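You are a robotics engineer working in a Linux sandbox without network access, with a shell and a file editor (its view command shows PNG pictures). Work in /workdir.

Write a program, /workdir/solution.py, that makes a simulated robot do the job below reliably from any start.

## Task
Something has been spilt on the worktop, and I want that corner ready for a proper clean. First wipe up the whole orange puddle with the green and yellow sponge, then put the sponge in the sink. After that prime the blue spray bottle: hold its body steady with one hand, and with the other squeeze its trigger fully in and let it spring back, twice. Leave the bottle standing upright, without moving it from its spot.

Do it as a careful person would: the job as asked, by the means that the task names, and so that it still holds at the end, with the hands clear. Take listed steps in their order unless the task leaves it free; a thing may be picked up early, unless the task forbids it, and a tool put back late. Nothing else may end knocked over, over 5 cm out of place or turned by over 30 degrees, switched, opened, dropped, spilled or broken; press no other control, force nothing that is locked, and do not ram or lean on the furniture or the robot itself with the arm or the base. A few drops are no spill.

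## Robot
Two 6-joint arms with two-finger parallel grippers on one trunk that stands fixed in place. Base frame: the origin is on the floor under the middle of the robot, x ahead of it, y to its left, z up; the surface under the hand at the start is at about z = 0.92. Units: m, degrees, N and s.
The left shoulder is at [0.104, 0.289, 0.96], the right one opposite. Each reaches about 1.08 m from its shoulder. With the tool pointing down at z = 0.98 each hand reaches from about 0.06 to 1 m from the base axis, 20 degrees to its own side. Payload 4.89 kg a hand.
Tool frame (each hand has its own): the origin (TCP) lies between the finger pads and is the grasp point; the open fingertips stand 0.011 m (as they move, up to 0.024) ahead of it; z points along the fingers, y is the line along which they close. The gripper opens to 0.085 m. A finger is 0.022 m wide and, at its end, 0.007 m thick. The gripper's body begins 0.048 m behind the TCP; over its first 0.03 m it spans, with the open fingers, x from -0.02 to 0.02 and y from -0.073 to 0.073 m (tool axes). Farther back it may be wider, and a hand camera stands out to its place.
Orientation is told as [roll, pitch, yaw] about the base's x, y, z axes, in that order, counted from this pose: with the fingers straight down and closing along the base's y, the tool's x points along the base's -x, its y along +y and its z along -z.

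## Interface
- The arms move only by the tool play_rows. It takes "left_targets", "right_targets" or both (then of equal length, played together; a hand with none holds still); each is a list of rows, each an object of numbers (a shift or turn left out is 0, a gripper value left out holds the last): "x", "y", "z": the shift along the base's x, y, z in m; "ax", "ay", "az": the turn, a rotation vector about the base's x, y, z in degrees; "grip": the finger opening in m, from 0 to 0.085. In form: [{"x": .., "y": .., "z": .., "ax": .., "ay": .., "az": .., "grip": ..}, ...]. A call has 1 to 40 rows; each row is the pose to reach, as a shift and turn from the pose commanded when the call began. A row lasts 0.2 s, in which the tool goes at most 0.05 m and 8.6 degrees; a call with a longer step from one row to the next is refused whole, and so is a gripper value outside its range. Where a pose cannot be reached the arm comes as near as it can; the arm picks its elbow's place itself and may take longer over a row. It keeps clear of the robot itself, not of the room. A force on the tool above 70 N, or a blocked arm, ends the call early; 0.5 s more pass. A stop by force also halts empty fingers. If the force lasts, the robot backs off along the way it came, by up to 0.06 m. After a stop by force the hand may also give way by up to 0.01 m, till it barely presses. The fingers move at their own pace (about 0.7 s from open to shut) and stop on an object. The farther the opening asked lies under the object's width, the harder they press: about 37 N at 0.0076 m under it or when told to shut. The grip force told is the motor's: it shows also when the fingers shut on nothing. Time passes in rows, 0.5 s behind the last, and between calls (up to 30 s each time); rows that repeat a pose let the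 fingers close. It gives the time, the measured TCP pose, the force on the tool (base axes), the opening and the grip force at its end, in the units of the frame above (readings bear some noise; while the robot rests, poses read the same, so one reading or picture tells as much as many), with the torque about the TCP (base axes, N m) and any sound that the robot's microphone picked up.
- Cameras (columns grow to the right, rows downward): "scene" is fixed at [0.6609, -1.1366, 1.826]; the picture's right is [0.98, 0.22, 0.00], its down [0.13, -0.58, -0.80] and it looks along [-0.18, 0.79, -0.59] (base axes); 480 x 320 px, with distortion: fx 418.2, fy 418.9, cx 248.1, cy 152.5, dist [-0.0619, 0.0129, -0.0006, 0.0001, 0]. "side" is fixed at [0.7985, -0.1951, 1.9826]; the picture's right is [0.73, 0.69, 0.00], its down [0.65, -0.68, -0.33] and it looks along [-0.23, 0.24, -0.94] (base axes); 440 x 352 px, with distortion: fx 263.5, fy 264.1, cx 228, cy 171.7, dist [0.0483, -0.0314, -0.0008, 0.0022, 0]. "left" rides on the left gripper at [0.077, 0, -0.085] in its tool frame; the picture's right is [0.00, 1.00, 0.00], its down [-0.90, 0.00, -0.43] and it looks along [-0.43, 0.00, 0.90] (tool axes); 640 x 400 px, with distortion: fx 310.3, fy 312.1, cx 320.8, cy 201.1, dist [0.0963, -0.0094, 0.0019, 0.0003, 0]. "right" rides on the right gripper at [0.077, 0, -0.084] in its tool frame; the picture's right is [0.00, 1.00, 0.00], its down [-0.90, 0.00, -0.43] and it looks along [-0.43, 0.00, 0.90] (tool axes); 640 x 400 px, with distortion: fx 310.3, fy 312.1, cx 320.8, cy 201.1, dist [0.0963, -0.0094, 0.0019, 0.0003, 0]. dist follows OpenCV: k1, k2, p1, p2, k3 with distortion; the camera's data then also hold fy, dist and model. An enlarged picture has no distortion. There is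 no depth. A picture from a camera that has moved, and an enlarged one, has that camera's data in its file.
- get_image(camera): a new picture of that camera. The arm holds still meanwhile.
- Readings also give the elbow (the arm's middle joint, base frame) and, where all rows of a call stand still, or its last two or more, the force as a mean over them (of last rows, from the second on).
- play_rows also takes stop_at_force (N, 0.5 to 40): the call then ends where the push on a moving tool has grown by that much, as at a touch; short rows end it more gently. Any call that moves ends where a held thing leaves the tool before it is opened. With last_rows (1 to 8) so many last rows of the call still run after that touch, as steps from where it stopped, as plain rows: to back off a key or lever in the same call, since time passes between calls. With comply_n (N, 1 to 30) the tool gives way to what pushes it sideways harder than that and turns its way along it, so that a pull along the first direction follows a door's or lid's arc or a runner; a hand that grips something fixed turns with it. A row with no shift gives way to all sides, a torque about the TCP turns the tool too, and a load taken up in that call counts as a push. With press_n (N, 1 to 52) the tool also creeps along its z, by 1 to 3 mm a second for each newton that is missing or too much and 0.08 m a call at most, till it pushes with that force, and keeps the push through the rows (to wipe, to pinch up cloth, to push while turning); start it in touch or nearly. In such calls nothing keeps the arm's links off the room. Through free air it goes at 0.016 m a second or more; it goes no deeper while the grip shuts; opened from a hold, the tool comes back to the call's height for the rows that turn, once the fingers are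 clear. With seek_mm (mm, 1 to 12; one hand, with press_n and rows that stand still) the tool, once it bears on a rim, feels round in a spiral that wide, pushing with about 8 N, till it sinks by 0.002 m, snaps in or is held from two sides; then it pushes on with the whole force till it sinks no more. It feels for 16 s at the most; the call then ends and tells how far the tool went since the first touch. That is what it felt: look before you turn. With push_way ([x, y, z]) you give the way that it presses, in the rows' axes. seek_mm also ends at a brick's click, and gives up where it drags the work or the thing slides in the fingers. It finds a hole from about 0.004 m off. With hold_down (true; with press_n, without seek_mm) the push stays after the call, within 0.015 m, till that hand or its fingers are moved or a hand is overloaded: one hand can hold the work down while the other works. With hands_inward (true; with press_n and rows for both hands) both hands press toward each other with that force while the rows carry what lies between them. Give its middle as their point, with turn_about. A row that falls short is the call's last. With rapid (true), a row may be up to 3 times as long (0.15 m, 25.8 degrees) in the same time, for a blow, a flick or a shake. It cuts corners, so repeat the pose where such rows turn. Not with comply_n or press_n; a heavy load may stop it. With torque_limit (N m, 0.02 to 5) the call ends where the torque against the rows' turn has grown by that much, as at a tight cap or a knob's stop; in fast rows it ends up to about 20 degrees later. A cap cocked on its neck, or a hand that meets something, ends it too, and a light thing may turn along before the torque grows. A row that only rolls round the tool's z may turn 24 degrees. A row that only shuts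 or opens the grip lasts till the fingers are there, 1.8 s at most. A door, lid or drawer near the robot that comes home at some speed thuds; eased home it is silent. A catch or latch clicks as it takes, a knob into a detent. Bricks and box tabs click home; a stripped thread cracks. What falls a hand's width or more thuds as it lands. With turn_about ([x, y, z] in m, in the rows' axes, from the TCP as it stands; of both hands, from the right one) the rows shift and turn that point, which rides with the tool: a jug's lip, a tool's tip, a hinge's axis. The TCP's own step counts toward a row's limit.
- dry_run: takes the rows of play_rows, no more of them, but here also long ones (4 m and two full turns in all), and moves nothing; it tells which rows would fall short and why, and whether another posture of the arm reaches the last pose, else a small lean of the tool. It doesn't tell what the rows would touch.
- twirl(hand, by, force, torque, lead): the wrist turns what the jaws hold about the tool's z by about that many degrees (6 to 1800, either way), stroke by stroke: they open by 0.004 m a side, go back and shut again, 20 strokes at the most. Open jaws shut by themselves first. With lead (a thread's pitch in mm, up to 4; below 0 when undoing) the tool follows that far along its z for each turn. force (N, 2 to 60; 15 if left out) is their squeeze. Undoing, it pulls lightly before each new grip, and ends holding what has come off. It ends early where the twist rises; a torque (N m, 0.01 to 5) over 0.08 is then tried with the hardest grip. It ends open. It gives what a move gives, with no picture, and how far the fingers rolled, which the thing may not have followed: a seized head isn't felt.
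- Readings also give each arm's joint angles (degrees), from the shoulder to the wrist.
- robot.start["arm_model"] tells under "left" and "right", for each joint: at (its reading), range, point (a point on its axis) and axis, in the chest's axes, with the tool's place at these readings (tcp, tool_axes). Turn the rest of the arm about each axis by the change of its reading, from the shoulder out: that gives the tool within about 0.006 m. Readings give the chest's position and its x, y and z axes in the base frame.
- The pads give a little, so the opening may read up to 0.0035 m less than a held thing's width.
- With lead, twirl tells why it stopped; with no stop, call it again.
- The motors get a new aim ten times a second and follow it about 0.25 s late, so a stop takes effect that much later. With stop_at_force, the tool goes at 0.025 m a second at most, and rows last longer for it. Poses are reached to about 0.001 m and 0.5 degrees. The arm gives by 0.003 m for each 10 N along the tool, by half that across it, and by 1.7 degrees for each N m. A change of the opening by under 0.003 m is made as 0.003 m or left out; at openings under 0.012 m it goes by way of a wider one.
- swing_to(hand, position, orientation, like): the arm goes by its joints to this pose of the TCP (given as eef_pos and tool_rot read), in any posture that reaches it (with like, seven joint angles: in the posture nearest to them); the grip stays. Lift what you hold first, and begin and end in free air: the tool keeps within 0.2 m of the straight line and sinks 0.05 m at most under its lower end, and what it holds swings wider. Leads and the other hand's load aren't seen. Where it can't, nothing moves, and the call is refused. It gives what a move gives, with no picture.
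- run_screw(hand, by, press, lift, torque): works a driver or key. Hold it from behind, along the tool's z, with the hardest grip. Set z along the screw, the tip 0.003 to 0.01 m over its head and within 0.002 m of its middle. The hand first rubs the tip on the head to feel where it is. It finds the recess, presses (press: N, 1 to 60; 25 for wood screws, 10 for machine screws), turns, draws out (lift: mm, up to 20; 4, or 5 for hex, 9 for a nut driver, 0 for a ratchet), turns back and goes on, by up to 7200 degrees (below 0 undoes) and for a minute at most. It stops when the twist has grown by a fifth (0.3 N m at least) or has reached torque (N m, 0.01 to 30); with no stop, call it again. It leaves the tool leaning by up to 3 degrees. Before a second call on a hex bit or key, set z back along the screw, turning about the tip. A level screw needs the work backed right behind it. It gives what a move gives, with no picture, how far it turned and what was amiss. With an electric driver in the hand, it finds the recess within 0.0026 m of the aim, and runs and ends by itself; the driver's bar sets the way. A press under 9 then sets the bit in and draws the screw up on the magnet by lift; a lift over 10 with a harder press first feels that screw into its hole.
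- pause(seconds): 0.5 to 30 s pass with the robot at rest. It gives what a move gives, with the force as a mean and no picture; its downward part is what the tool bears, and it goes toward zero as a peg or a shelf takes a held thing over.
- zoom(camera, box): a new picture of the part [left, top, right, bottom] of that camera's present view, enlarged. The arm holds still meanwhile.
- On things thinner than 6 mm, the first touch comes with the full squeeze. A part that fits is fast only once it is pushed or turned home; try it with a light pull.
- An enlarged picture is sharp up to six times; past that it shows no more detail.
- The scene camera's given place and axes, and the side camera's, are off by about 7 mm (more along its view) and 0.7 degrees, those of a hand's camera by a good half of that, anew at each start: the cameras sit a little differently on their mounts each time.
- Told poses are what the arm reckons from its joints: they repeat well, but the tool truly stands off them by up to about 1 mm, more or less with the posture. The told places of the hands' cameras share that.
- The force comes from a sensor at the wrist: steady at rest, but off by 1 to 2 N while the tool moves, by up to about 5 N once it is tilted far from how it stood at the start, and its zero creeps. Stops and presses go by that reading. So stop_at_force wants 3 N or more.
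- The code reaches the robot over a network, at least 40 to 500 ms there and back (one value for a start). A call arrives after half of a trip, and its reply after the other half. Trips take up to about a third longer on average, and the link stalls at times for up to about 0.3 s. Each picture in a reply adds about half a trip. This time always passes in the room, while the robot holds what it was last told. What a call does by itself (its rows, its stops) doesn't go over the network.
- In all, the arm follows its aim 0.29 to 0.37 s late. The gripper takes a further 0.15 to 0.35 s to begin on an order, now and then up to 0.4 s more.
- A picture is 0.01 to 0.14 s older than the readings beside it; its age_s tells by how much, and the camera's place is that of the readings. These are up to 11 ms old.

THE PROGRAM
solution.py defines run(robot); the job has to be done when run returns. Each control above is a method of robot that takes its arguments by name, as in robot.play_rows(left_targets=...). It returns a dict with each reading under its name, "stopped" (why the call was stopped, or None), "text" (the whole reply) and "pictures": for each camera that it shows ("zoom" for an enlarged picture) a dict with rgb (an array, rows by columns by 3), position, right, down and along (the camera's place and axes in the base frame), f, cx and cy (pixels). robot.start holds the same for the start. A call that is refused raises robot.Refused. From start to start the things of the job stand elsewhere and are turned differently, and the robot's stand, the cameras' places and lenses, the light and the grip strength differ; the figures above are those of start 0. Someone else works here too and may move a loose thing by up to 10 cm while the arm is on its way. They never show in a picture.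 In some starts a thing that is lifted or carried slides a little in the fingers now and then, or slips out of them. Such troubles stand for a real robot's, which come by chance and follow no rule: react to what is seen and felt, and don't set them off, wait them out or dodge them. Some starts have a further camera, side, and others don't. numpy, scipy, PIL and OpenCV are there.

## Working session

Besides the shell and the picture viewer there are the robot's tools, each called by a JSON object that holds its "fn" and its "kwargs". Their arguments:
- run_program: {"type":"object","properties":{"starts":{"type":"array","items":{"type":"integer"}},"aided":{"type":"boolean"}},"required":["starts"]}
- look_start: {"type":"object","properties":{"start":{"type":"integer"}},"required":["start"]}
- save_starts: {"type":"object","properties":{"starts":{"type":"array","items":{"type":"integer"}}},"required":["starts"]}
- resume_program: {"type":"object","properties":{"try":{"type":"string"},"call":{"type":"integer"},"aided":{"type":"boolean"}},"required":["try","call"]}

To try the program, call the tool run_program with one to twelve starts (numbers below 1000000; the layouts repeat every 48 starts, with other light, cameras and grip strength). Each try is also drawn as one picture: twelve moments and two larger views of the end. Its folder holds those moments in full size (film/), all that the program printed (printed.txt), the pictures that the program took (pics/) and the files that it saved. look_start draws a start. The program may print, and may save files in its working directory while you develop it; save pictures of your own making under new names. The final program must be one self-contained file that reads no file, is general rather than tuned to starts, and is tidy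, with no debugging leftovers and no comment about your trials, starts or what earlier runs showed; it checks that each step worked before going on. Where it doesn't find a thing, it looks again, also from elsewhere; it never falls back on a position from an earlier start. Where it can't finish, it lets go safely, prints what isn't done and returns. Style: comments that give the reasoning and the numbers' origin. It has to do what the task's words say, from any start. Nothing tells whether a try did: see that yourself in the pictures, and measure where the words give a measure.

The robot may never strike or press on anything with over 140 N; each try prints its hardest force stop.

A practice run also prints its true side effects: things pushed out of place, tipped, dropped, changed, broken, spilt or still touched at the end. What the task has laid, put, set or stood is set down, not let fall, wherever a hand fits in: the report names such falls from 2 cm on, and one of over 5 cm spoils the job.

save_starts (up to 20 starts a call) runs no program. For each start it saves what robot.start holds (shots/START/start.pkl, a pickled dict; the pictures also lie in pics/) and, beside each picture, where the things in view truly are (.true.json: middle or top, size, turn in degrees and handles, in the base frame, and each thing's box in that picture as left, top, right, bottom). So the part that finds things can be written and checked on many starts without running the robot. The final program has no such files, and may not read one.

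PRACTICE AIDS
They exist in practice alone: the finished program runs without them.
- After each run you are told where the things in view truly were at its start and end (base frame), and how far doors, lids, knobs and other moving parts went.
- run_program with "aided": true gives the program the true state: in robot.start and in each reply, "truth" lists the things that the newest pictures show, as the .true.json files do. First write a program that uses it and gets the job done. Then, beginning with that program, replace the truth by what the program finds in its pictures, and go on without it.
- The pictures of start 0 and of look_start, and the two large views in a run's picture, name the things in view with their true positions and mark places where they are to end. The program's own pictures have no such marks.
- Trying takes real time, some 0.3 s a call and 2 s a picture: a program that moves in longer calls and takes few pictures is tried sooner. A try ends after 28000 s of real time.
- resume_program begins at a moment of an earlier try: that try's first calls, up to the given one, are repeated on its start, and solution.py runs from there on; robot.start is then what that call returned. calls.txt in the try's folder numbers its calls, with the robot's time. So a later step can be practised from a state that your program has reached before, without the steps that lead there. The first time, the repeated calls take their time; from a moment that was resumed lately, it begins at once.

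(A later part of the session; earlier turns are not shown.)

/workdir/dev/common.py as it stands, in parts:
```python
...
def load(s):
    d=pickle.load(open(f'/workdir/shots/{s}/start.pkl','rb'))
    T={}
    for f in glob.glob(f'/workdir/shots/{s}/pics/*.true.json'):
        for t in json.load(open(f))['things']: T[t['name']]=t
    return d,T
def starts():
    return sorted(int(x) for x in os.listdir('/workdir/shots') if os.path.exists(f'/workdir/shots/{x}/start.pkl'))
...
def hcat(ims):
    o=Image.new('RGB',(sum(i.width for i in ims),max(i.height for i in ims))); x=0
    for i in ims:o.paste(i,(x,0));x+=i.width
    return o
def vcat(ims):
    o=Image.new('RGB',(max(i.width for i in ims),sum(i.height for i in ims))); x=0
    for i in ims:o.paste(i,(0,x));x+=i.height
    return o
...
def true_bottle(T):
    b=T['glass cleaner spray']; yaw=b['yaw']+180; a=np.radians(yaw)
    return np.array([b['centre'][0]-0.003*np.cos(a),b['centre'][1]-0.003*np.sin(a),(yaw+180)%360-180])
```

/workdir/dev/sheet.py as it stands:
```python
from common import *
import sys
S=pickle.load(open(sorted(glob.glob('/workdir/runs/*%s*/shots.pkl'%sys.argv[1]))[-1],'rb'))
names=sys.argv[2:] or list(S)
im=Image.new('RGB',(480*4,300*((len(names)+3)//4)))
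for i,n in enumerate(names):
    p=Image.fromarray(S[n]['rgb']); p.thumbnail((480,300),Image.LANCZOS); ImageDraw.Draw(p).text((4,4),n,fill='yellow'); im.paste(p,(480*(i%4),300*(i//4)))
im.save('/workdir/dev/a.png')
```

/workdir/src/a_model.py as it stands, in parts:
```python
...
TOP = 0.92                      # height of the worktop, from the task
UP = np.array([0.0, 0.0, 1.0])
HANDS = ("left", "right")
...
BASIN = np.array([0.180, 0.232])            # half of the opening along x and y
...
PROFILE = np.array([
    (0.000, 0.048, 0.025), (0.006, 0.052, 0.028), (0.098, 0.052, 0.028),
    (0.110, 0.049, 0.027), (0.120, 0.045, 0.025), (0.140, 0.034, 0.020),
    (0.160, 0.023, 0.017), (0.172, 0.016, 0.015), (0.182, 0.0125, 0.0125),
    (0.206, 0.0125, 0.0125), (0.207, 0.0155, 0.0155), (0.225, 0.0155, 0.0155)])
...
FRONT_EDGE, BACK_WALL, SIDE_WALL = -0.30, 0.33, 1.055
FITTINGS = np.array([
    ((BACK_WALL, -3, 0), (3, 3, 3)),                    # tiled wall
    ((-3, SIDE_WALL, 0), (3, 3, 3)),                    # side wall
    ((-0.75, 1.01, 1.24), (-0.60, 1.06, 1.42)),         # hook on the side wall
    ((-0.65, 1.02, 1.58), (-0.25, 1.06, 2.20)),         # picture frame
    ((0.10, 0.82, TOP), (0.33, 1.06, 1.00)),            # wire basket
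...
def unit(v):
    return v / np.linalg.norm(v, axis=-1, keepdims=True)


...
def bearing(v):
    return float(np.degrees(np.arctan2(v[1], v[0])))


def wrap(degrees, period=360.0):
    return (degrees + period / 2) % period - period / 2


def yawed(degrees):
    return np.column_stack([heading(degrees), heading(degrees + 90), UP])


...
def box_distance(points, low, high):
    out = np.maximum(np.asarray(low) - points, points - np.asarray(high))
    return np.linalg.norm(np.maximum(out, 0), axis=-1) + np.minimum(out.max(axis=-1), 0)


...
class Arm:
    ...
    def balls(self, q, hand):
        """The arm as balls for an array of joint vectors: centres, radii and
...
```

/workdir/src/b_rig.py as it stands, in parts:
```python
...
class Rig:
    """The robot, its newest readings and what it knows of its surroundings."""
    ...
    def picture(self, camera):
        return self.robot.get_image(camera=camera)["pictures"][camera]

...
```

View /workdir/dev/a.png

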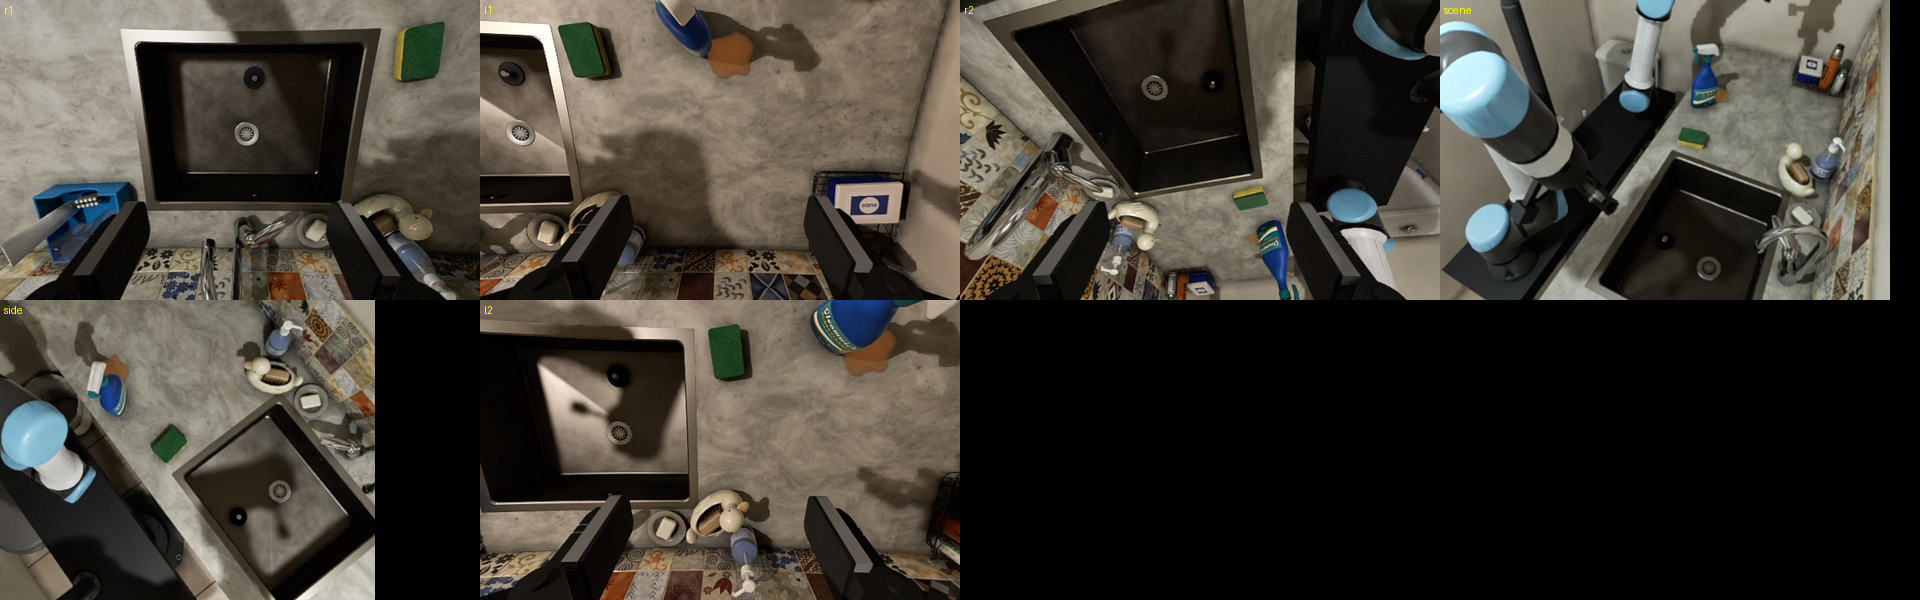

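```bash
cd /workdir/dev; python - <<'E'
from common import *
S=pickle.load(open('../runs/004_start0/shots0.pkl','rb')); print(list(S))
S7=pickle.load(open('../runs/007_start1/shots.pkl','rb')); print(list(S7))
S6=pickle.load(open('../runs/006_start1/shots.pkl','rb')); print(list(S6))
S5=pickle.load(open('../runs/005_start1/shots.pkl','rb')); print(list(S5))
E
python sheet.py 007_start1; cat x3.py
```

```text
['side_far', 'side_head', 'side_head_zoom', 'side_body', 'obl', 'front_head', 'front_body', 'gripper1', 'gripper2', 'gripper3', 'gripper4', 'top', 'top2']
['preQ', 'preH', 'H', 'held', 'Q', 'g68', 'g0.058', 'g0.052', 'g0.04', 'open', 'again', 'open2', 'push0', 'push1', 'push2', 'push3', 'push4', 'push5', 'push6', 'push7', 'push8', 'back', 'end']
['l0', 'l1', 'w0', 'w1', 'oversink', 'touch', 'open', 'left']
['over', 'down', 'gripped', 'up', 'pre', 'pressed', 'wiped', 'after']

def run(robot):
    rig=Rig(robot)
    rig.sink=np.array([0.614,-0.253]); b=rig.bottle=np.array([0.668,0.406,95.])
    O=np.r_[b[:2],TOP]; Rb=yawed(b[2])
    def tb(c,n):
        T=shot(rig,c,n); B=T.get('glass cleaner spray',{}); print('    ',n,B.get('centre'),B.get('yaw'),B.get('tilt'),'trig',T.get('glass cleaner spray trigger',{}).get('now'))
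    H,Q='right','left'
    RQ=aim(b[2]-90,20); t=np.radians(20); zq=0.222-0.011/np.cos(t)-0.012*np.tan(t)
    pq=O+Rb@[0.0155,0,zq]
    rig.travel(Q,pq-0.09*RQ[:,2],RQ); tell(rig,Q,'preQ'); tb(Q,'preQ')
    RH=aim(b[2],30); ph=O+Rb@[-0.022,0,0.085]
    rig.travel(H,ph-0.09*RH[:,2],RH); tell(rig,H,'preH'); tb(H,'preH')
    rig.line(H,ph,RH,step=0.008); tell(rig,H,'H'); tb(H,'H')
    rig.grip(H,0.045); tell(rig,H,'held'); tb(H,'held')
    rig.line(Q,pq,RQ,step=0.008); tell(rig,Q,'Q'); tb(Q,'Q')
    rig.grip(Q,0.068); tell(rig,Q,'g68'); tb(Q,'g68')
    for g,u in ((0.058,0.0135),(0.052,0.0105),(0.040,0.009)):
        rig.line(Q,O+Rb@[u,0,zq],RQ,grip=g); rig.rest(0.8); tell(rig,Q,'g%s'%g); tell(rig,H,'   H'); tb(Q,'g%s'%g)
    rig.line(Q,pq,RQ,grip=0.075); rig.rest(0.8); tell(rig,Q,'open'); tb(Q,'open')
    rig.line(Q,O+Rb@[0.009,0,zq],RQ,grip=0.035); rig.rest(0.8); tell(rig,Q,'again'); tell(rig,H,'   H'); tb(Q,'again')
    rig.line(Q,pq,RQ,grip=0.085); rig.rest(0.8); tell(rig,Q,'open'); tb(Q,'open2')
    rig.line(Q,pq-0.06*RQ[:,2],RQ); rig.grip(Q,0.0); tell(rig,Q,'shut')
    pp=O+Rb@[0.066,0,0.212]-0.008*RQ[:,2]
    rig.line(Q,pp-0.05*RQ[:,2],RQ); rig.line(Q,pp,RQ,step=0.008); tell(rig,Q,'push0'); tb(Q,'push0')
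    for k in range(1,9):
        rig.line(Q,pp-Rb[:,0]*(0.008+0.003*k),RQ); tell(rig,Q,'push%d'%k); tell(rig,H,'   H'); tb(Q,'push%d'%k)
        if np.linalg.norm(rig.force(Q))>25: break
    rig.line(Q,pp,RQ,step=0.008); tb(Q,'back')
    rig.line(Q,pp-0.08*RQ[:,2],RQ)
    rig.grip(H,0.085); rig.line(H,ph-0.09*RH[:,2],RH); tb(H,'end')
```

View /workdir/dev/a.png

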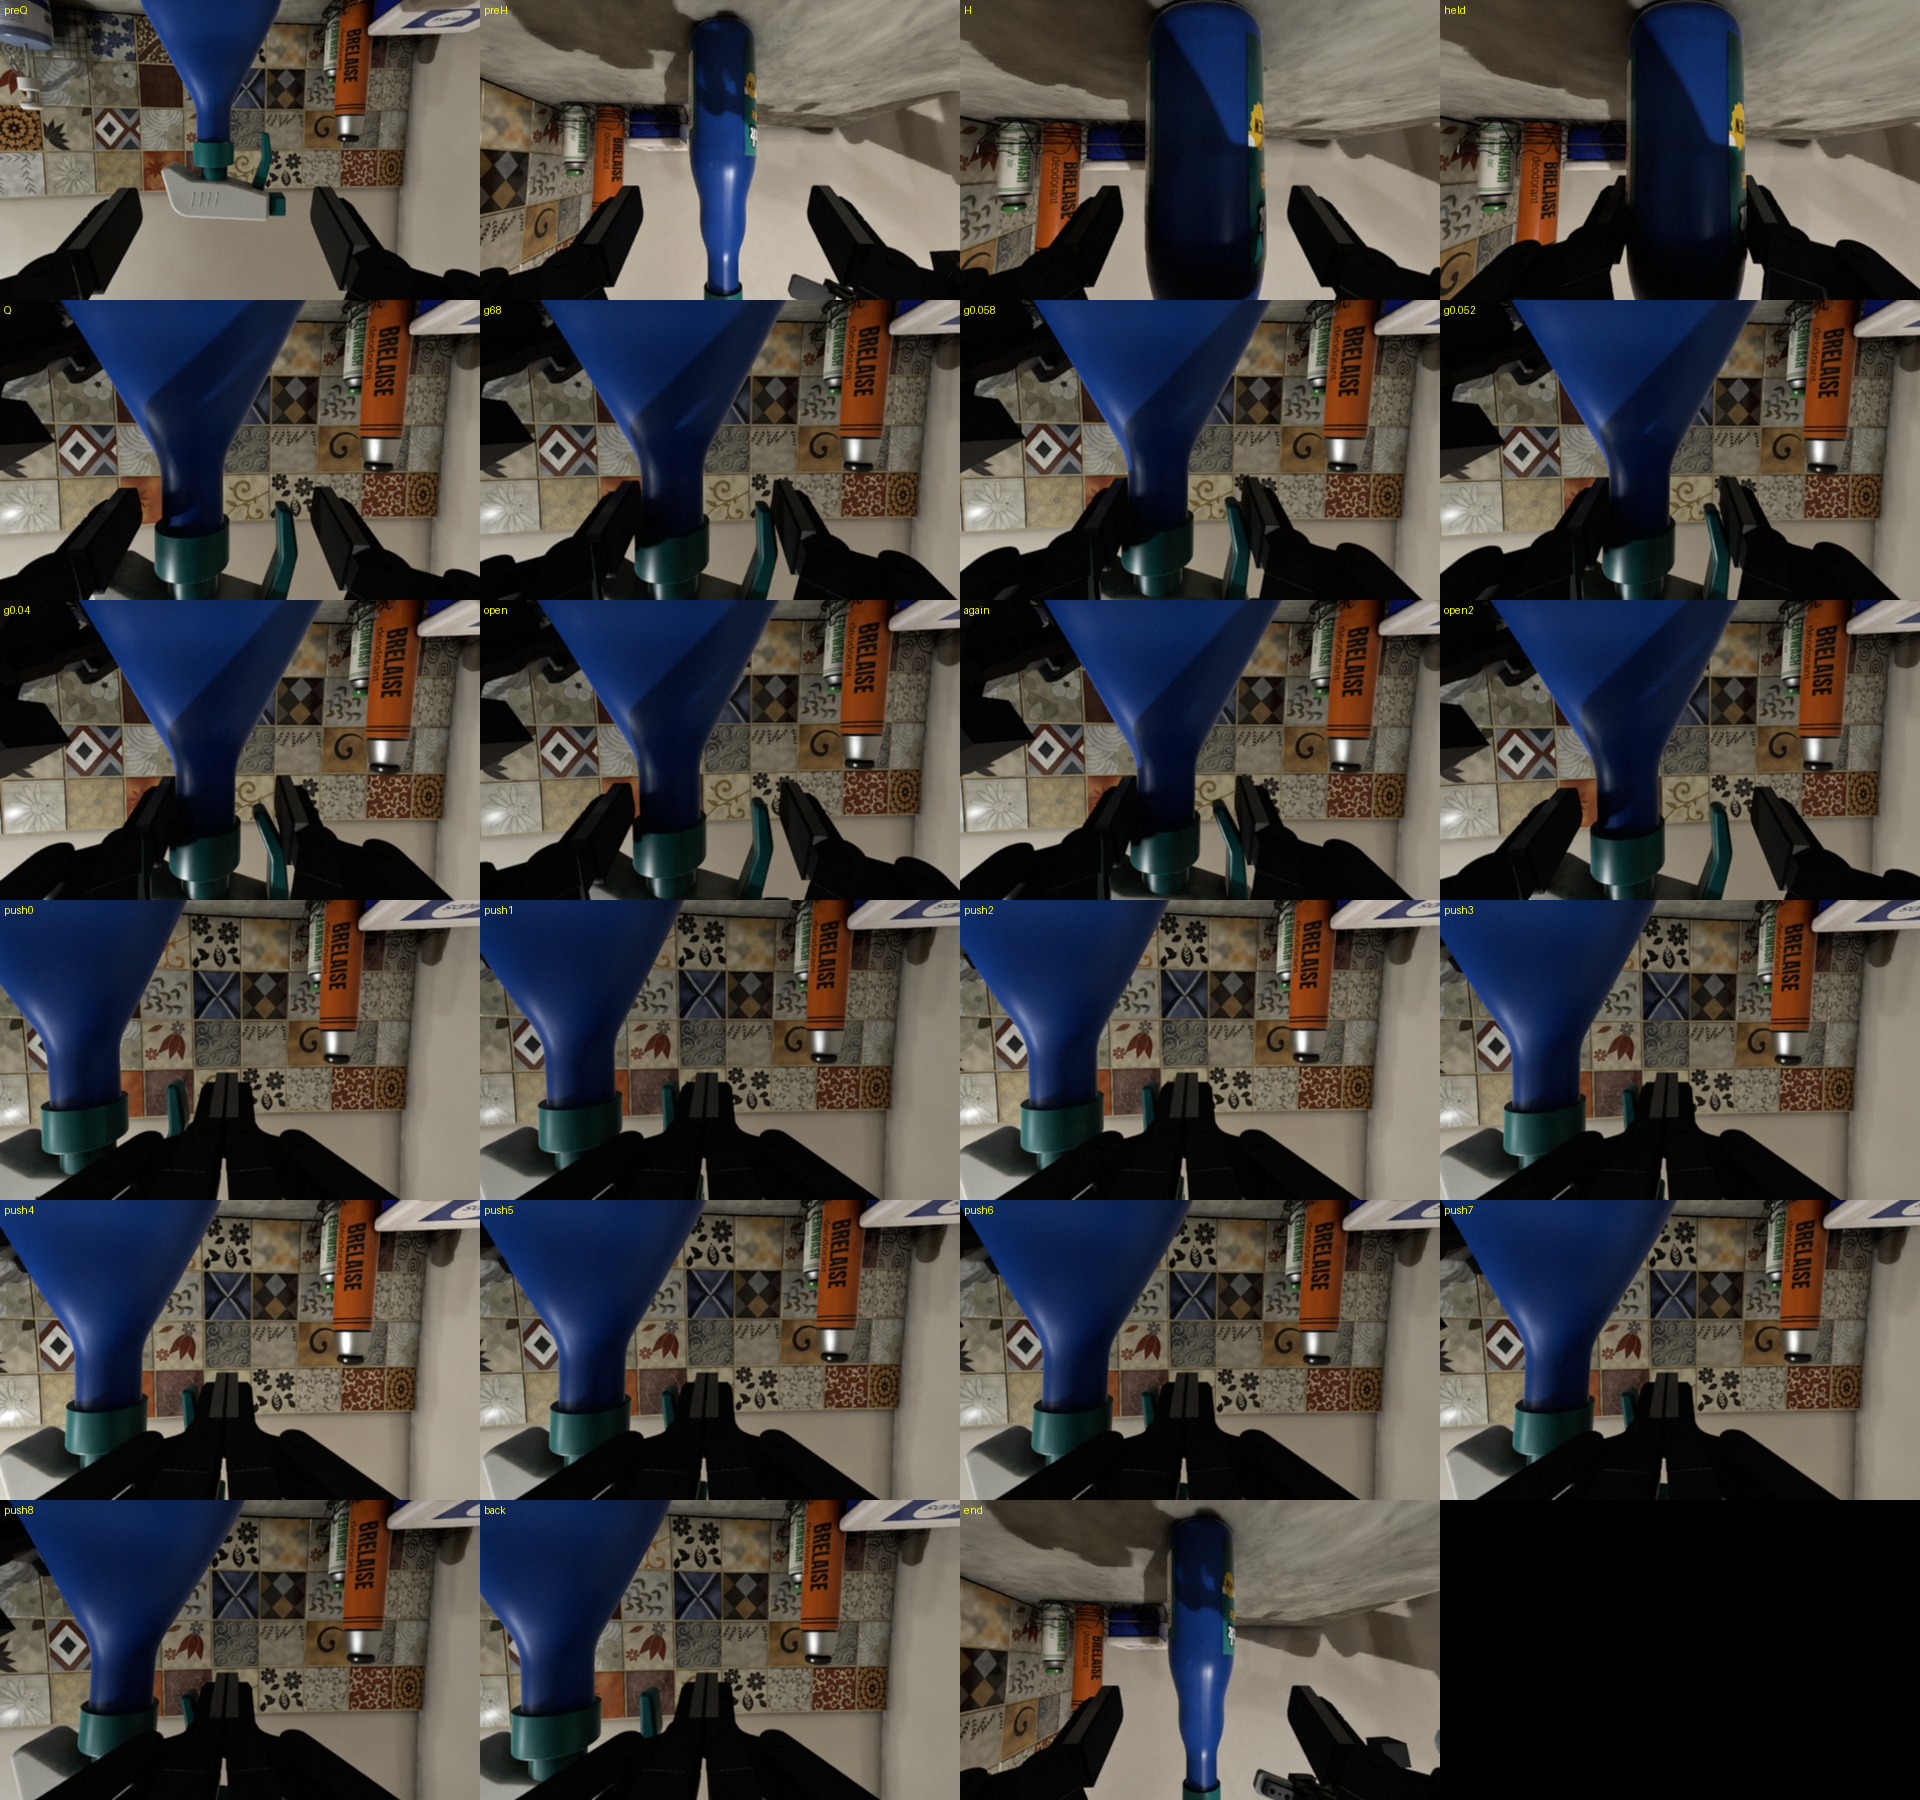

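```bash
cd /workdir/dev; python - <<'E'
from common import *
exec(open('../src/a_model.py').read())
for s in starts():
    d,T=load(s); b=true_bottle(T); base=np.array([0.104,-0.289]); r=b[:2]-base
    if np.linalg.norm(r)>0.98: print(s,b.round(3),'dist',np.linalg.norm(r).round(3),'bearing',round(bearing(r)),'yaw-rel',round(wrap(b[2]-bearing(r))),T['sink']['top'])
E
python sheet.py 006_start1; python - <<'E'
import sys; sys.path.insert(0,'/workdir/dev')
from common import *
S=pickle.load(open('/workdir/runs/004_start0/shots0.pkl','rb'))
d,T=load(0); b=true_bottle(T); print(b)
ims=[Image.fromarray(S[n]['rgb']) for n in ('side_far','side_body','obl','top')]
vcat([hcat(ims[:2]),hcat(ims[2:])]).save('/workdir/dev/b.png')
E
```

```text
2 [  0.691   0.534 176.   ] dist 1.011 bearing 54 yaw-rel 122 [0.664, -0.153, 0.736]
31 [   0.738    0.463 -161.   ] dist 0.983 bearing 50 yaw-rel 149 [0.664, -0.203, 0.736]
[  0.54399589   0.22084299 177.        ]
```

View /workdir/dev/a.png

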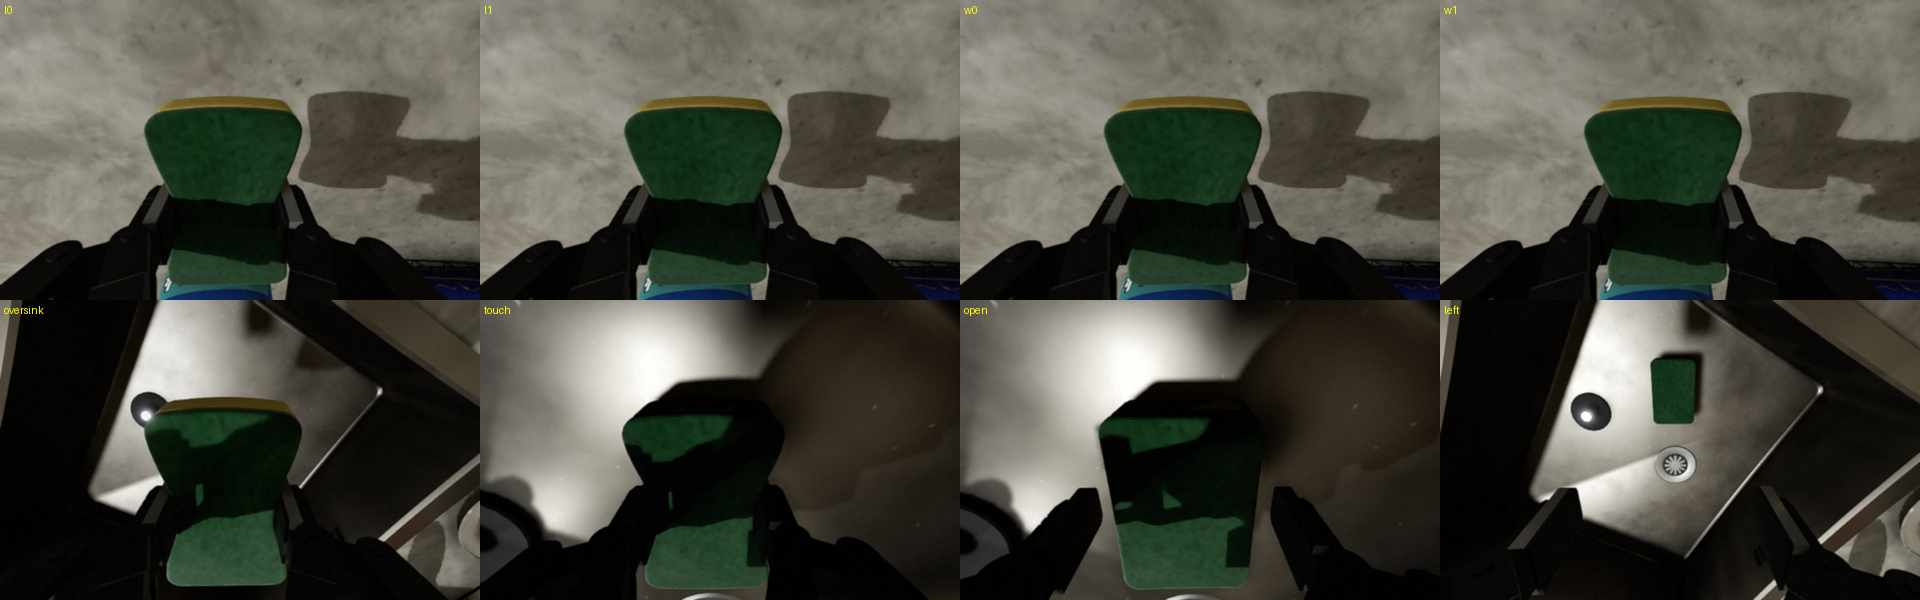

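View /workdir/dev/b.png

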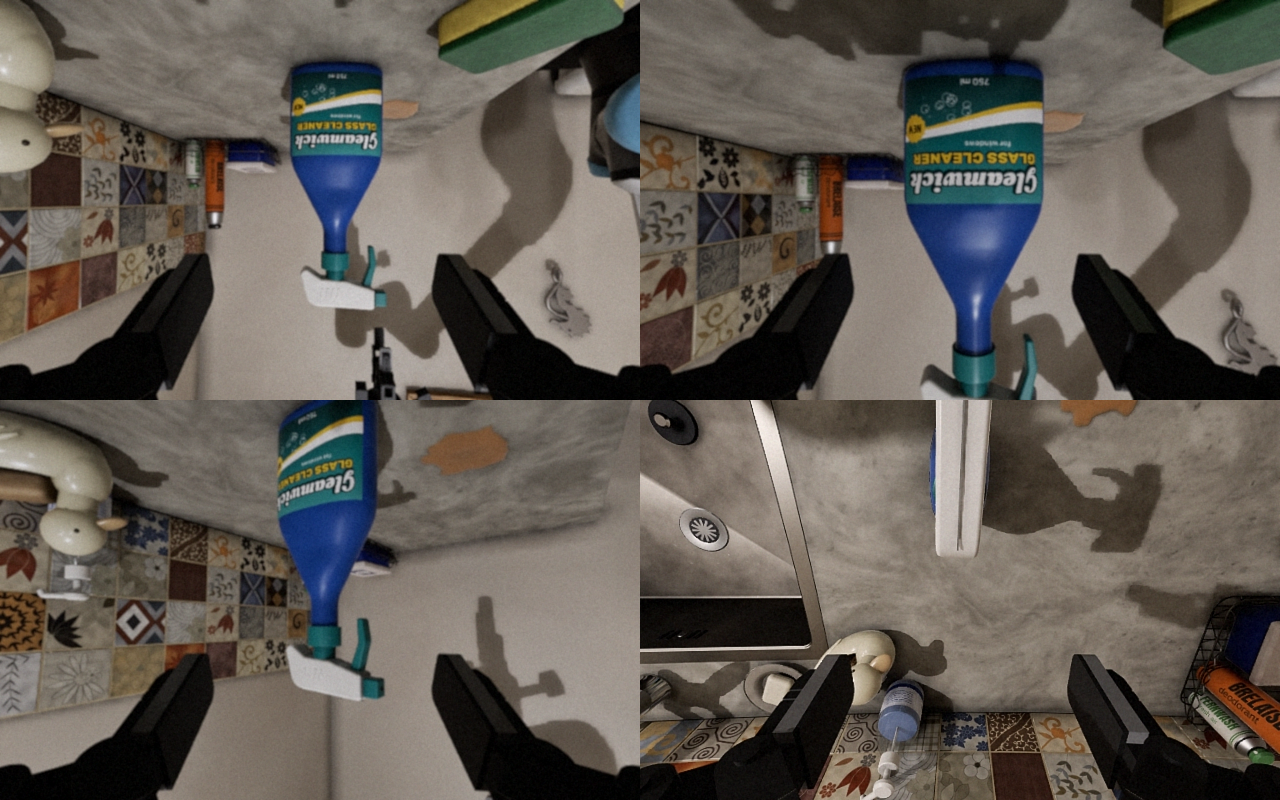

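```bash
cd /workdir; cat > src/c_vision.py <<'E'


# ------------------------------------------------------------------- vision
class View:
    """One picture: its camera's geometry and its pixels sorted by colour."""

    def __init__(self, picture, blockers=None):
        self.origin = np.array(picture["position"], float)
        self.axes = np.column_stack([picture[name] for name in ("right", "down", "along")])
        self.focal = np.array([picture["f"], picture.get("fy", picture["f"])])
        self.centre = np.array([picture["cx"], picture["cy"]])
        self.lens = np.array(picture.get("dist", np.zeros(5)), float)
        self.size = np.array(picture["rgb"].shape[1::-1])
        # Logs of red and blue over green do not change with the light's strength.
        # The 6 keeps the grain of black pixels from passing for a colour.
        level = np.log(cv2.GaussianBlur(picture["rgb"].astype(np.float32), (0, 0), 0.8) + 6)
        self.light = level.mean(axis=2)
        red, blue = level[..., 0] - level[..., 1], level[..., 2] - level[..., 1]
        # Most of the room is grey: that tells the camera's colour cast.
        grey = (abs(red) < 0.3) & (abs(blue) < 0.35) & (self.light >= np.median(self.light))
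        if grey.any():
            red, blue = red - np.median(red[grey]), blue - np.median(blue[grey])
        # The bounds lie in the gaps between the clusters that the colours form.
        self.red, self.cold = red, blue
        self.blue = (blue > 0.36) & (red < -0.08) & (blue > -0.6 * red)
        self.teal = (red < -0.30) & (blue > 0.22 * red) & (blue < 0.15 - 0.3 * red) & ~self.blue
        self.green = (red < -0.25) & (blue < 0.25 * red - 0.06)
        self.yellow = (blue < -0.42) & (red < -0.42 * blue) & ~self.green
        self.dark = level.max(axis=2) < np.log(20)
        self.free = np.ones(red.shape, bool) if blockers is None else ~self.covered(*blockers)

    def project(self, points):
        """Pixels of points; those far outside the picture are drawn in to its surroundings."""
        p = (points - self.origin) @ self.axes
        flat = p[..., :2] / np.maximum(p[..., 2:], 0.005)
        x, y = flat[..., 0], flat[..., 1]
        k1, k2, p1, p2, k3 = self.lens
        square = np.minimum(x * x + y * y, 2.0)     # the lens model holds within the picture only
        bent = flat * (1 + square * (k1 + square * (k2 + square * k3)))[..., None]
        skew = np.stack([2 * p1 * x * y + p2 * (square + 2 * x * x), 2 * p2 * x * y + p1 * (square + 2 * y * y)], -1)
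        pixels = self.centre + self.focal * (bent + skew * (square < 2.0)[..., None])
        return np.where(p[..., 2:] > 0, np.clip(pixels, -2e4, 2e4), -2e4)

    def rays(self, pixels):
        matrix = np.array([[self.focal[0], 0, self.centre[0]], [0, self.focal[1], self.centre[1]], [0, 0, 1]])
        flat = cv2.undistortPoints(np.asarray(pixels, float).reshape(-1, 1, 2), matrix, self.lens)[:, 0]
        return unit(np.c_[flat, np.ones(len(flat))] @ self.axes.T)

    def covered(self, centres, radii):
        """The pixels that look at any of these balls."""
        coarse = self.size // 4
        grid = np.stack(np.meshgrid(*(4 * np.arange(n) + 1.5 for n in coarse)), -1)
        offsets = centres - self.origin
        square = (offsets ** 2).sum(axis=1) - radii ** 2
        outside = square > 0.02 ** 2        # leaves out the camera's own housing
        hit = (self.rays(grid) @ offsets[outside].T > np.sqrt(square[outside])).any(axis=1)
        return cv2.resize(hit.reshape(coarse[::-1]).astype(np.uint8), self.size, interpolation=cv2.INTER_NEAREST) > 0

    def sample(self, image, points):
        """An image's values at points, and which of the points are in sight."""
        pixels = np.rint(self.project(points)).astype(int)
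        column, row = np.clip(pixels, 0, self.size - 1).T
        seen = ((pixels >= 0) & (pixels < self.size)).all(axis=-1).T & self.free[row, column]
        return image[row, column].T, seen.T

    def draw(self, pieces):
        """Paint convex pieces (kind, corner points), the farthest first. Gives
        the part of the picture that they fall in and the kinds there."""
        pixels = self.project(np.vstack([points for _, points in pieces]))
        low = np.clip(np.floor(pixels.min(axis=0)), 0, self.size - 1).astype(int)
        high = np.clip(np.ceil(pixels.max(axis=0)), 0, self.size - 1).astype(int) + 1
        canvas = np.zeros((high - low)[::-1], np.uint8)
        outlines = np.split(np.rint(16 * (pixels - low)).astype(np.int32), np.cumsum([len(p) for _, p in pieces]))
        distances = [np.linalg.norm(points.mean(axis=0) - self.origin) for _, points in pieces]
        for index in np.argsort(distances)[::-1]:
            if outlines[index].min() > -16 * 1e4:       # else it lies behind the camera
                cv2.fillConvexPoly(canvas, cv2.convexHull(outlines[index]), pieces[index][0], shift=4)
        return np.s_[low[1]:high[1], low[0]:high[0]], canvas


def corners(low, high):
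    return np.array(np.meshgrid(*zip(low, high))).reshape(3, -1).T


def hoops(profile):
    """Points round the bottle at these rows of its profile. The section is
    between an ellipse and a rectangle."""
    angle = np.linspace(0, 2 * np.pi, 20, endpoint=False)
    points = []
    for height, wide, thick in profile:
        power = 1 - 0.3 * min((wide - thick) / 0.015, 1)
        x, y = (np.sign(v) * abs(v) ** power for v in (np.cos(angle), np.sin(angle)))
        points.append(np.c_[wide * x, thick * y, np.full(20, height)])
    return np.vstack(points)


def slab(outline, half):
    """Corner points of an outline (x, z in mm) that is twice half thick."""
    return np.array([(x, y, z) for x, z in outline for y in (-half, half)]) / 1000


BLUE, MIXED, TEAL, WHITE = 1, 2, 3, 4
BODY = [(MIXED, hoops(PROFILE[0:3])), (BLUE, hoops(PROFILE[2:7])), (BLUE, hoops(PROFILE[6:8])),
        (BLUE, hoops(PROFILE[7:9])), (BLUE, hoops(PROFILE[8:10])), (TEAL, hoops(PROFILE[10:12])),
        (TEAL, hoops([(0.225, 0.010, 0.010), (0.238, 0.010, 0.010)])),
        (WHITE, slab([(-39, 228), (-31, 263), (-24, 267), (-18, 238), (-33, 225)], 12)),
        (WHITE, slab([(-24, 267), (44, 270), (45, 251), (12, 240), (-18, 238)], 12)),
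        (TEAL, slab([(45, 251), (58, 251), (58, 267), (45, 267)], 8))]
TRIGGER = [slab([(40, 245), (47, 218), (39, 218), (33, 245)], 7), slab([(47, 218), (44, 200), (38, 200), (39, 218)], 7)]
PIVOT = np.array([0.036, 0.0, 0.248])
STROKE = 20.0       # degrees that the trigger turns till it is fully in


def bottle_pieces(bottle, pressed=0.0):
    turn = Rotation.from_euler("y", pressed, degrees=True).as_matrix()
    pieces = BODY + [(TEAL, PIVOT + (points - PIVOT) @ turn.T) for points in TRIGGER]
    axes, foot = yawed(bottle[2]), np.array([bottle[0], bottle[1], TOP])
    return [(kind, foot + points @ axes.T) for kind, points in pieces]


class Match:
    """How well a model's outline covers the colours that it should. Each
    view brings a table: what each pixel counts for each kind of piece."""

    def __init__(self, views, table, near):
        self.views = views
        self.tables = [np.stack([np.zeros(view.free.shape)] + table(view)).astype(np.float32) * view.free
                       for view in views]
        # A pixel counts by its area at the thing, in square cm.
        self.areas = [(100 * np.linalg.norm(view.origin - near) / view.focal[0]) ** 2 for view in views]

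    def __call__(self, pieces):
        total = 0.0
        for view, table, area in zip(self.views, self.tables, self.areas):
            window, kinds = view.draw(pieces)
            total += area * float(np.take_along_axis(table[(slice(None),) + window], kinds[None], axis=0).sum())
        return total


def climb(score, start, steps, rounds):
    """Pattern search: the best point near start, and its score."""
    point, steps, best = np.array(start, float), np.array(steps, float), score(start)
    moves = np.vstack([np.eye(len(point)), -np.eye(len(point))])
    for _ in range(rounds):
        for _ in range(12):
            before = best
            for move in moves * steps:
                value = score(point + move)
                if value > best:
                    point, best = point + move, value
            if best == before:
                break
        steps = steps / 2
    return point, best


def worktop_grid(sink, pitch):
    """Points all over the part of the worktop left of the sink."""
    x, y = np.meshgrid(sink[0] + np.arange(FRONT_EDGE, BACK_WALL, pitch),
                       sink[1] + np.arange(BASIN[1], SIDE_WALL, pitch), indexing="ij")
    return np.stack([x, y, np.full(x.shape, TOP)], axis=-1)


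def find_sink(views):
    """Middle of the sink, or None: where the four edges of a rim of its size
    and of the opening within it all lie on steps of the brightness."""
    pitch = 0.002
    x, y = np.meshgrid(np.arange(0.15, 1.15, pitch), np.arange(-0.8, 0.4, pitch), indexing="ij")
    plane = np.stack([x, y, np.full(x.shape, TOP)], axis=-1)
    sides = np.zeros((4,) + x.shape, np.float32)
    for view in views:
        light, seen = view.sample(view.light, plane)
        seen = cv2.erode(seen.astype(np.uint8), np.ones((9, 9)))
        light = cv2.GaussianBlur(light, (0, 0), 1.2)
        for across in (0, 1):
            step = np.gradient(light, axis=across)
            along = abs(np.gradient(light, axis=1 - across))
            length = int(1.8 * BASIN[1 - across] / pitch)
            box = (length, 1) if across == 0 else (1, length)
            for way in (0, 1):
                sign = 2 * way - 1      # inside the opening it is darker than on the rim
                inner = cv2.blur(np.clip(sign * step - along, 0, 0.08) * seen, box) / 0.08
                outer = cv2.blur(np.clip(abs(step) - along, 0, 0.04) * seen, box) / 0.04
                edges = [np.roll(edge, -sign * int(round(half[across] / pitch)), axis=across)
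                         for edge, half in ((inner, OPENING), (outer, RIM))]
                sides[2 * across + way] += cv2.GaussianBlur(edges[0] + 0.5 * edges[1], (0, 0), 1.0)
    score = np.sqrt(sides + 0.02).sum(axis=0)
    best = np.unravel_index(score.argmax(), score.shape)
    return np.array([x[best], y[best]]), np.sort(sides[:, best[0], best[1]])


def bottle_table(view):
    ours = view.blue | view.teal
    against = np.where(view.dark, -0.2, -1.0)
    return [np.where(view.blue, 1.0, np.where(view.teal, 0.0, against)),
            np.where(ours, 1.0, 0.25 * against),        # the labels bear white and yellow too
            np.where(view.teal, 2.0, np.where(view.blue, 0.0, against)),
            np.where(ours, -1.0, np.where(view.dark, -0.3, 0.0))]


def fit_bottle(views, guess=None, sink=None):
    """Pose (x, y, yaw) of the upright bottle and the share of its shoulder
    and neck that is blue where it is in sight."""
    if guess is None:
        places = worktop_grid(sink, 0.01).reshape(-1, 3)
        places = places[box_distance(places[:, None] - np.r_[sink, 0], FITTINGS[:, 0], FITTINGS[:, 1]).min(axis=1) > 0.02]
        axis = places[:, None] + UP * np.arange(0.10, 0.205, 0.01)[:, None]
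        votes = 0
        for view in views:
            blue, seen = view.sample(cv2.dilate(view.blue.astype(np.uint8), np.ones((3, 3))), axis)
            votes = votes + (seen * (blue - 0.3)).sum(axis=1)
        place = places[np.argmax(votes)]
    else:
        place = np.r_[guess[:2], TOP]
    match = Match(views, bottle_table, place + 0.12 * UP)

    def score(pose):
        return match(bottle_pieces(pose))

    if guess is None:
        rough = climb(score, max(((*place[:2], yaw) for yaw in range(0, 180, 30)), key=score), (0.01, 0.01, 20), 2)[0]
        seeds = sorted((rough + (0, 0, turn) for turn in range(0, 360, 20)), key=score)[-3:]
        seeds.append(seeds[-1] + (0, 0, 180))
    else:
        seeds = [guess]
    pose = max((climb(score, seed, (0.004, 0.004, 8), 2) for seed in seeds), key=lambda found: found[1])[0]
    pose = climb(score, pose, (0.002, 0.002, 3), 3)[0]
    pose[2] = wrap(pose[2])
    right = expected = 0.0
    for view, area in zip(views, match.areas):
        window, kinds = view.draw(bottle_pieces(pose))
        part = (kinds == BLUE) & view.free[window] & ~view.dark[window]
        right, expected = right + area * (part & view.blue[window]).sum(), expected + area * part.sum()
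    return pose, right / max(expected, 1e-6), expected, score(pose) - score(pose + (0, 0, 180))
E
sed -i 's/^BASIN = .*/BASIN = np.array([0.180, 0.232])            # half of the opening along x and y\nOPENING, RIM = np.array([0.185, 0.235]), np.array([0.2125, 0.265])/' src/a_model.py
cat > dev/v.py <<'E'
from common import *
import time
for f in ('a_model','b_rig','c_vision'): exec(open('/workdir/src/%s.py'%f).read())
class Fake: pass
def rig_for(s):
    d,T=load(s); r=Fake(); r.start=d; return Rig(r),d,T
def view(rig,p,reading=None):
    rig.reading=reading or p.get('reading') or rig.robot.start
    B=[rig.balls(h) for h in HANDS]
    return View(p,(np.vstack([b[0][0] for b in B]),np.concatenate([b[1] for b in B])))
def runs(tag='008'):
    for f in sorted(glob.glob('/workdir/runs/%s*/shots.pkl'%tag)):
        s=int(f.split('start')[1].split('/')[0]); yield s,pickle.load(open(f,'rb'))
def paint(v,rgb,pieces=None):
    o=(rgb*0.6).astype(np.uint8)
    for m,c in ((v.blue,(0,0,255)),(v.teal,(0,255,255)),(v.green,(0,255,0)),(v.yellow,(255,255,0))): o[m]=c
    o[~v.free]=o[~v.free]//2+np.array((60,0,0),np.uint8)
    if pieces:
        w,k=v.draw(pieces); e=cv2.morphologyEx(k,cv2.MORPH_GRADIENT,np.ones((2,2)))>0; o[w][e]=(255,80,80)
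    return Image.fromarray(o)
E
cd dev; cat > t4.py <<'E'
from v import *
for s,S in runs():
    rig,d,T=rig_for(s); sink=np.array(T['sink']['top'][:2]); b=true_bottle(T)
    V={n:view(rig,p) for n,p in S.items()}
    t=time.time(); k,q=find_sink([V['r1']]); t1=time.time()
    print(s,'sink',((k-sink)*1000).round(),q.round(2),'%.1fs'%(t1-t))
    for names in (['l1','l2','r2'],['l1','l2','r2','scene'],['scene'],['r2']):
        t=time.time(); p,*q=fit_bottle([V[n] for n in names],sink=sink)
        print('     ',names,((p-b)[:2]*1000).round(),round(wrap(p[2]-b[2])),np.round(q,2),'%.1fs'%(time.time()-t))
    if s==14: vcat([hcat([paint(V[n],S[n]['rgb'],bottle_pieces(b)) for n in r]) for r in (('r1','l1','l2'),('r2','scene','side'))]).save('a.png')
E
python t4.py
```

```text
13 sink [-4.  3.] [1.14 1.22 1.23 1.36] 0.1s
      ['l1', 'l2', 'r2'] [-3. -9.] 5 [  0.93 273.94  62.1 ] 0.3s
      ['l1', 'l2', 'r2', 'scene'] [-2. -3.] 3 [  0.9  340.65  60.6 ] 0.3s
      ['scene'] [6. 6.] 3 [ 0.97 64.22 12.35] 0.1s
      ['r2'] [ -4. -13.] 6 [ 0.97 81.54 32.7 ] 0.1s
14 sink [ 0. -2.] [0.86 0.94 1.13 1.22] 0.1s
      ['l1', 'l2', 'r2'] [-2.  2.] 0 [  0.9  263.68  44.43] 0.2s
      ['l1', 'l2', 'r2', 'scene'] [-4. -0.] 1 [  0.87 333.32  56.89] 0.3s
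      ['scene'] [-10. -11.] 2 [ 0.9  73.16 22.43] 0.1s
      ['r2'] [-88. -68.] -120 [ 0.    0.   10.62] 0.1s
15 sink [-2. -1.] [0.68 0.94 0.97 1.21] 0.0s
      ['l1', 'l2', 'r2'] [ 0. -4.] -1 [  0.88 230.15  58.65] 0.3s
      ['l1', 'l2', 'r2', 'scene'] [ 1. -4.] -2 [  0.85 295.85  66.14] 0.3s
      ['scene'] [5. 7.] 3 [ 0.95 62.04 11.6 ] 0.1s
      ['r2'] [ 7. 11.] 3 [  0.94 107.69   7.66] 0.1s
2 sink [ -4. -13.] [0.31 0.57 0.73 1.22] 0.0s
      ['l1', 'l2', 'r2'] [1. 2.] 3 [  0.94 303.72  59.24] 0.2s
      ['l1', 'l2', 'r2', 'scene'] [2. 3.] 4 [  0.9  387.57  61.71] 0.3s
      ['scene'] [ 6. 30.] -12 [ 0.92 73.98 10.72] 0.1s
      ['r2'] [1. 5.] -176 [  0.93 101.12   0.  ] 0.1s
23 sink [ 6. -1.] [1.07 1.17 1.19 1.38] 0.0s
      ['l1', 'l2', 'r2'] [-0.  0.] 2 [  0.94 275.23  52.21] 0.2s
      ['l1', 'l2', 'r2', 'scene'] [1. 1.] 2 [  0.92 348.75  60.83] 0.3s
      ['scene'] [ 6. 20.] 4 [ 0.93 58.84 17.99] 0.1s
      ['r2'] [1. 3.] 2 [ 0.93 52.17 18.06] 0.1s
27 sink [-4. -3.] [1.25 1.3  1.36 1.4 ] 0.0s
      ['l1', 'l2', 'r2'] [5. 7.] 0 [  0.92 206.25  36.43] 0.2s
      ['l1', 'l2', 'r2', 'scene'] [0. 5.] 6 [  0.88 280.94  53.71] 0.3s
      ['scene'] [ -5. -15.] 10 [ 0.98 61.62 20.26] 0.1s
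      ['r2'] [ -1. -13.] 3 [ 0.98 63.07 16.33] 0.1s
31 sink [-8. -1.] [0.87 1.11 1.12 1.32] 0.0s
      ['l1', 'l2', 'r2'] [-0. -3.] -2 [  0.93 239.78 120.81] 0.2s
      ['l1', 'l2', 'r2', 'scene'] [0. 1.] 2 [  0.86 322.64 119.48] 0.2s
      ['scene'] [-9. 28.] -159 [ 0.88 80.89  3.74] 0.1s
      ['r2'] [-12. -26.] -173 [ 0.88 67.07  1.35] 0.1s
36 sink [-4. -1.] [0.96 1.17 1.19 1.24] 0.0s
      ['l1', 'l2', 'r2'] [0. 4.] 0 [  0.93 253.26  81.93] 0.2s
      ['l1', 'l2', 'r2', 'scene'] [0. 4.] -1 [  0.91 315.79  94.58] 0.3s
      ['scene'] [-8. -1.] -4 [ 0.95 61.44 20.43] 0.1s
      ['r2'] [  0. -10.] 8 [ 0.98 92.62 30.99] 0.1s
4 sink [ 0. -1.] [0.7  0.72 0.83 1.03] 0.0s
      ['l1', 'l2', 'r2'] [-1. -2.] 1 [  0.93 276.55  50.05] 0.2s
      ['l1', 'l2', 'r2', 'scene'] [-2. -3.] 2 [  0.87 350.2   49.91] 0.3s
      ['scene'] [-24. -24.] 4 [ 0.93 66.17 16.52] 0.1s
      ['r2'] [2. 7.] 3 [ 0.99 72.5  30.9 ] 0.1s
44 sink [-2. -8.] [1.17 1.23 1.26 1.36] 0.0s
      ['l1', 'l2', 'r2'] [ 1. -3.] 1 [  0.91 190.4   28.35] 0.2s
      ['l1', 'l2', 'r2', 'scene'] [ 3. -2.] 1 [  0.86 258.75  64.23] 0.4s
      ['scene'] [ -58. -121.] 54 [ 0.22 49.93 11.77] 0.1s
      ['r2'] [ 3. -1.] -2 [ 0.92 64.86 11.11] 0.2s
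7 sink [-8. -7.] [0.79 0.91 1.08 1.15] 0.0s
      ['l1', 'l2', 'r2'] [ 3. -2.] -2 [  0.96 281.1   61.08] 0.2s
      ['l1', 'l2', 'r2', 'scene'] [ 2. -3.] -1 [  0.92 349.46  79.86] 0.3s
      ['scene'] [-8. -2.] -2 [ 0.94 60.14 19.78] 0.1s
      ['r2'] [ 2. -3.] -2 [ 0.94 73.23 32.8 ] 0.1s
8 sink [-8. -1.] [0.88 1.02 1.16 1.33] 0.0s
      ['l1', 'l2', 'r2'] [ 3. -5.] -2 [  0.91 227.57 117.95] 0.3s
      ['l1', 'l2', 'r2', 'scene'] [ 4. -5.] -2 [  0.88 271.67 123.48] 0.3s
      ['scene'] [ 10. -10.] 4 [ 0.86 39.33  8.06] 0.1s
      ['r2'] [-20. -87.] -178 [ 0.85 57.35  3.4 ] 0.2s
```

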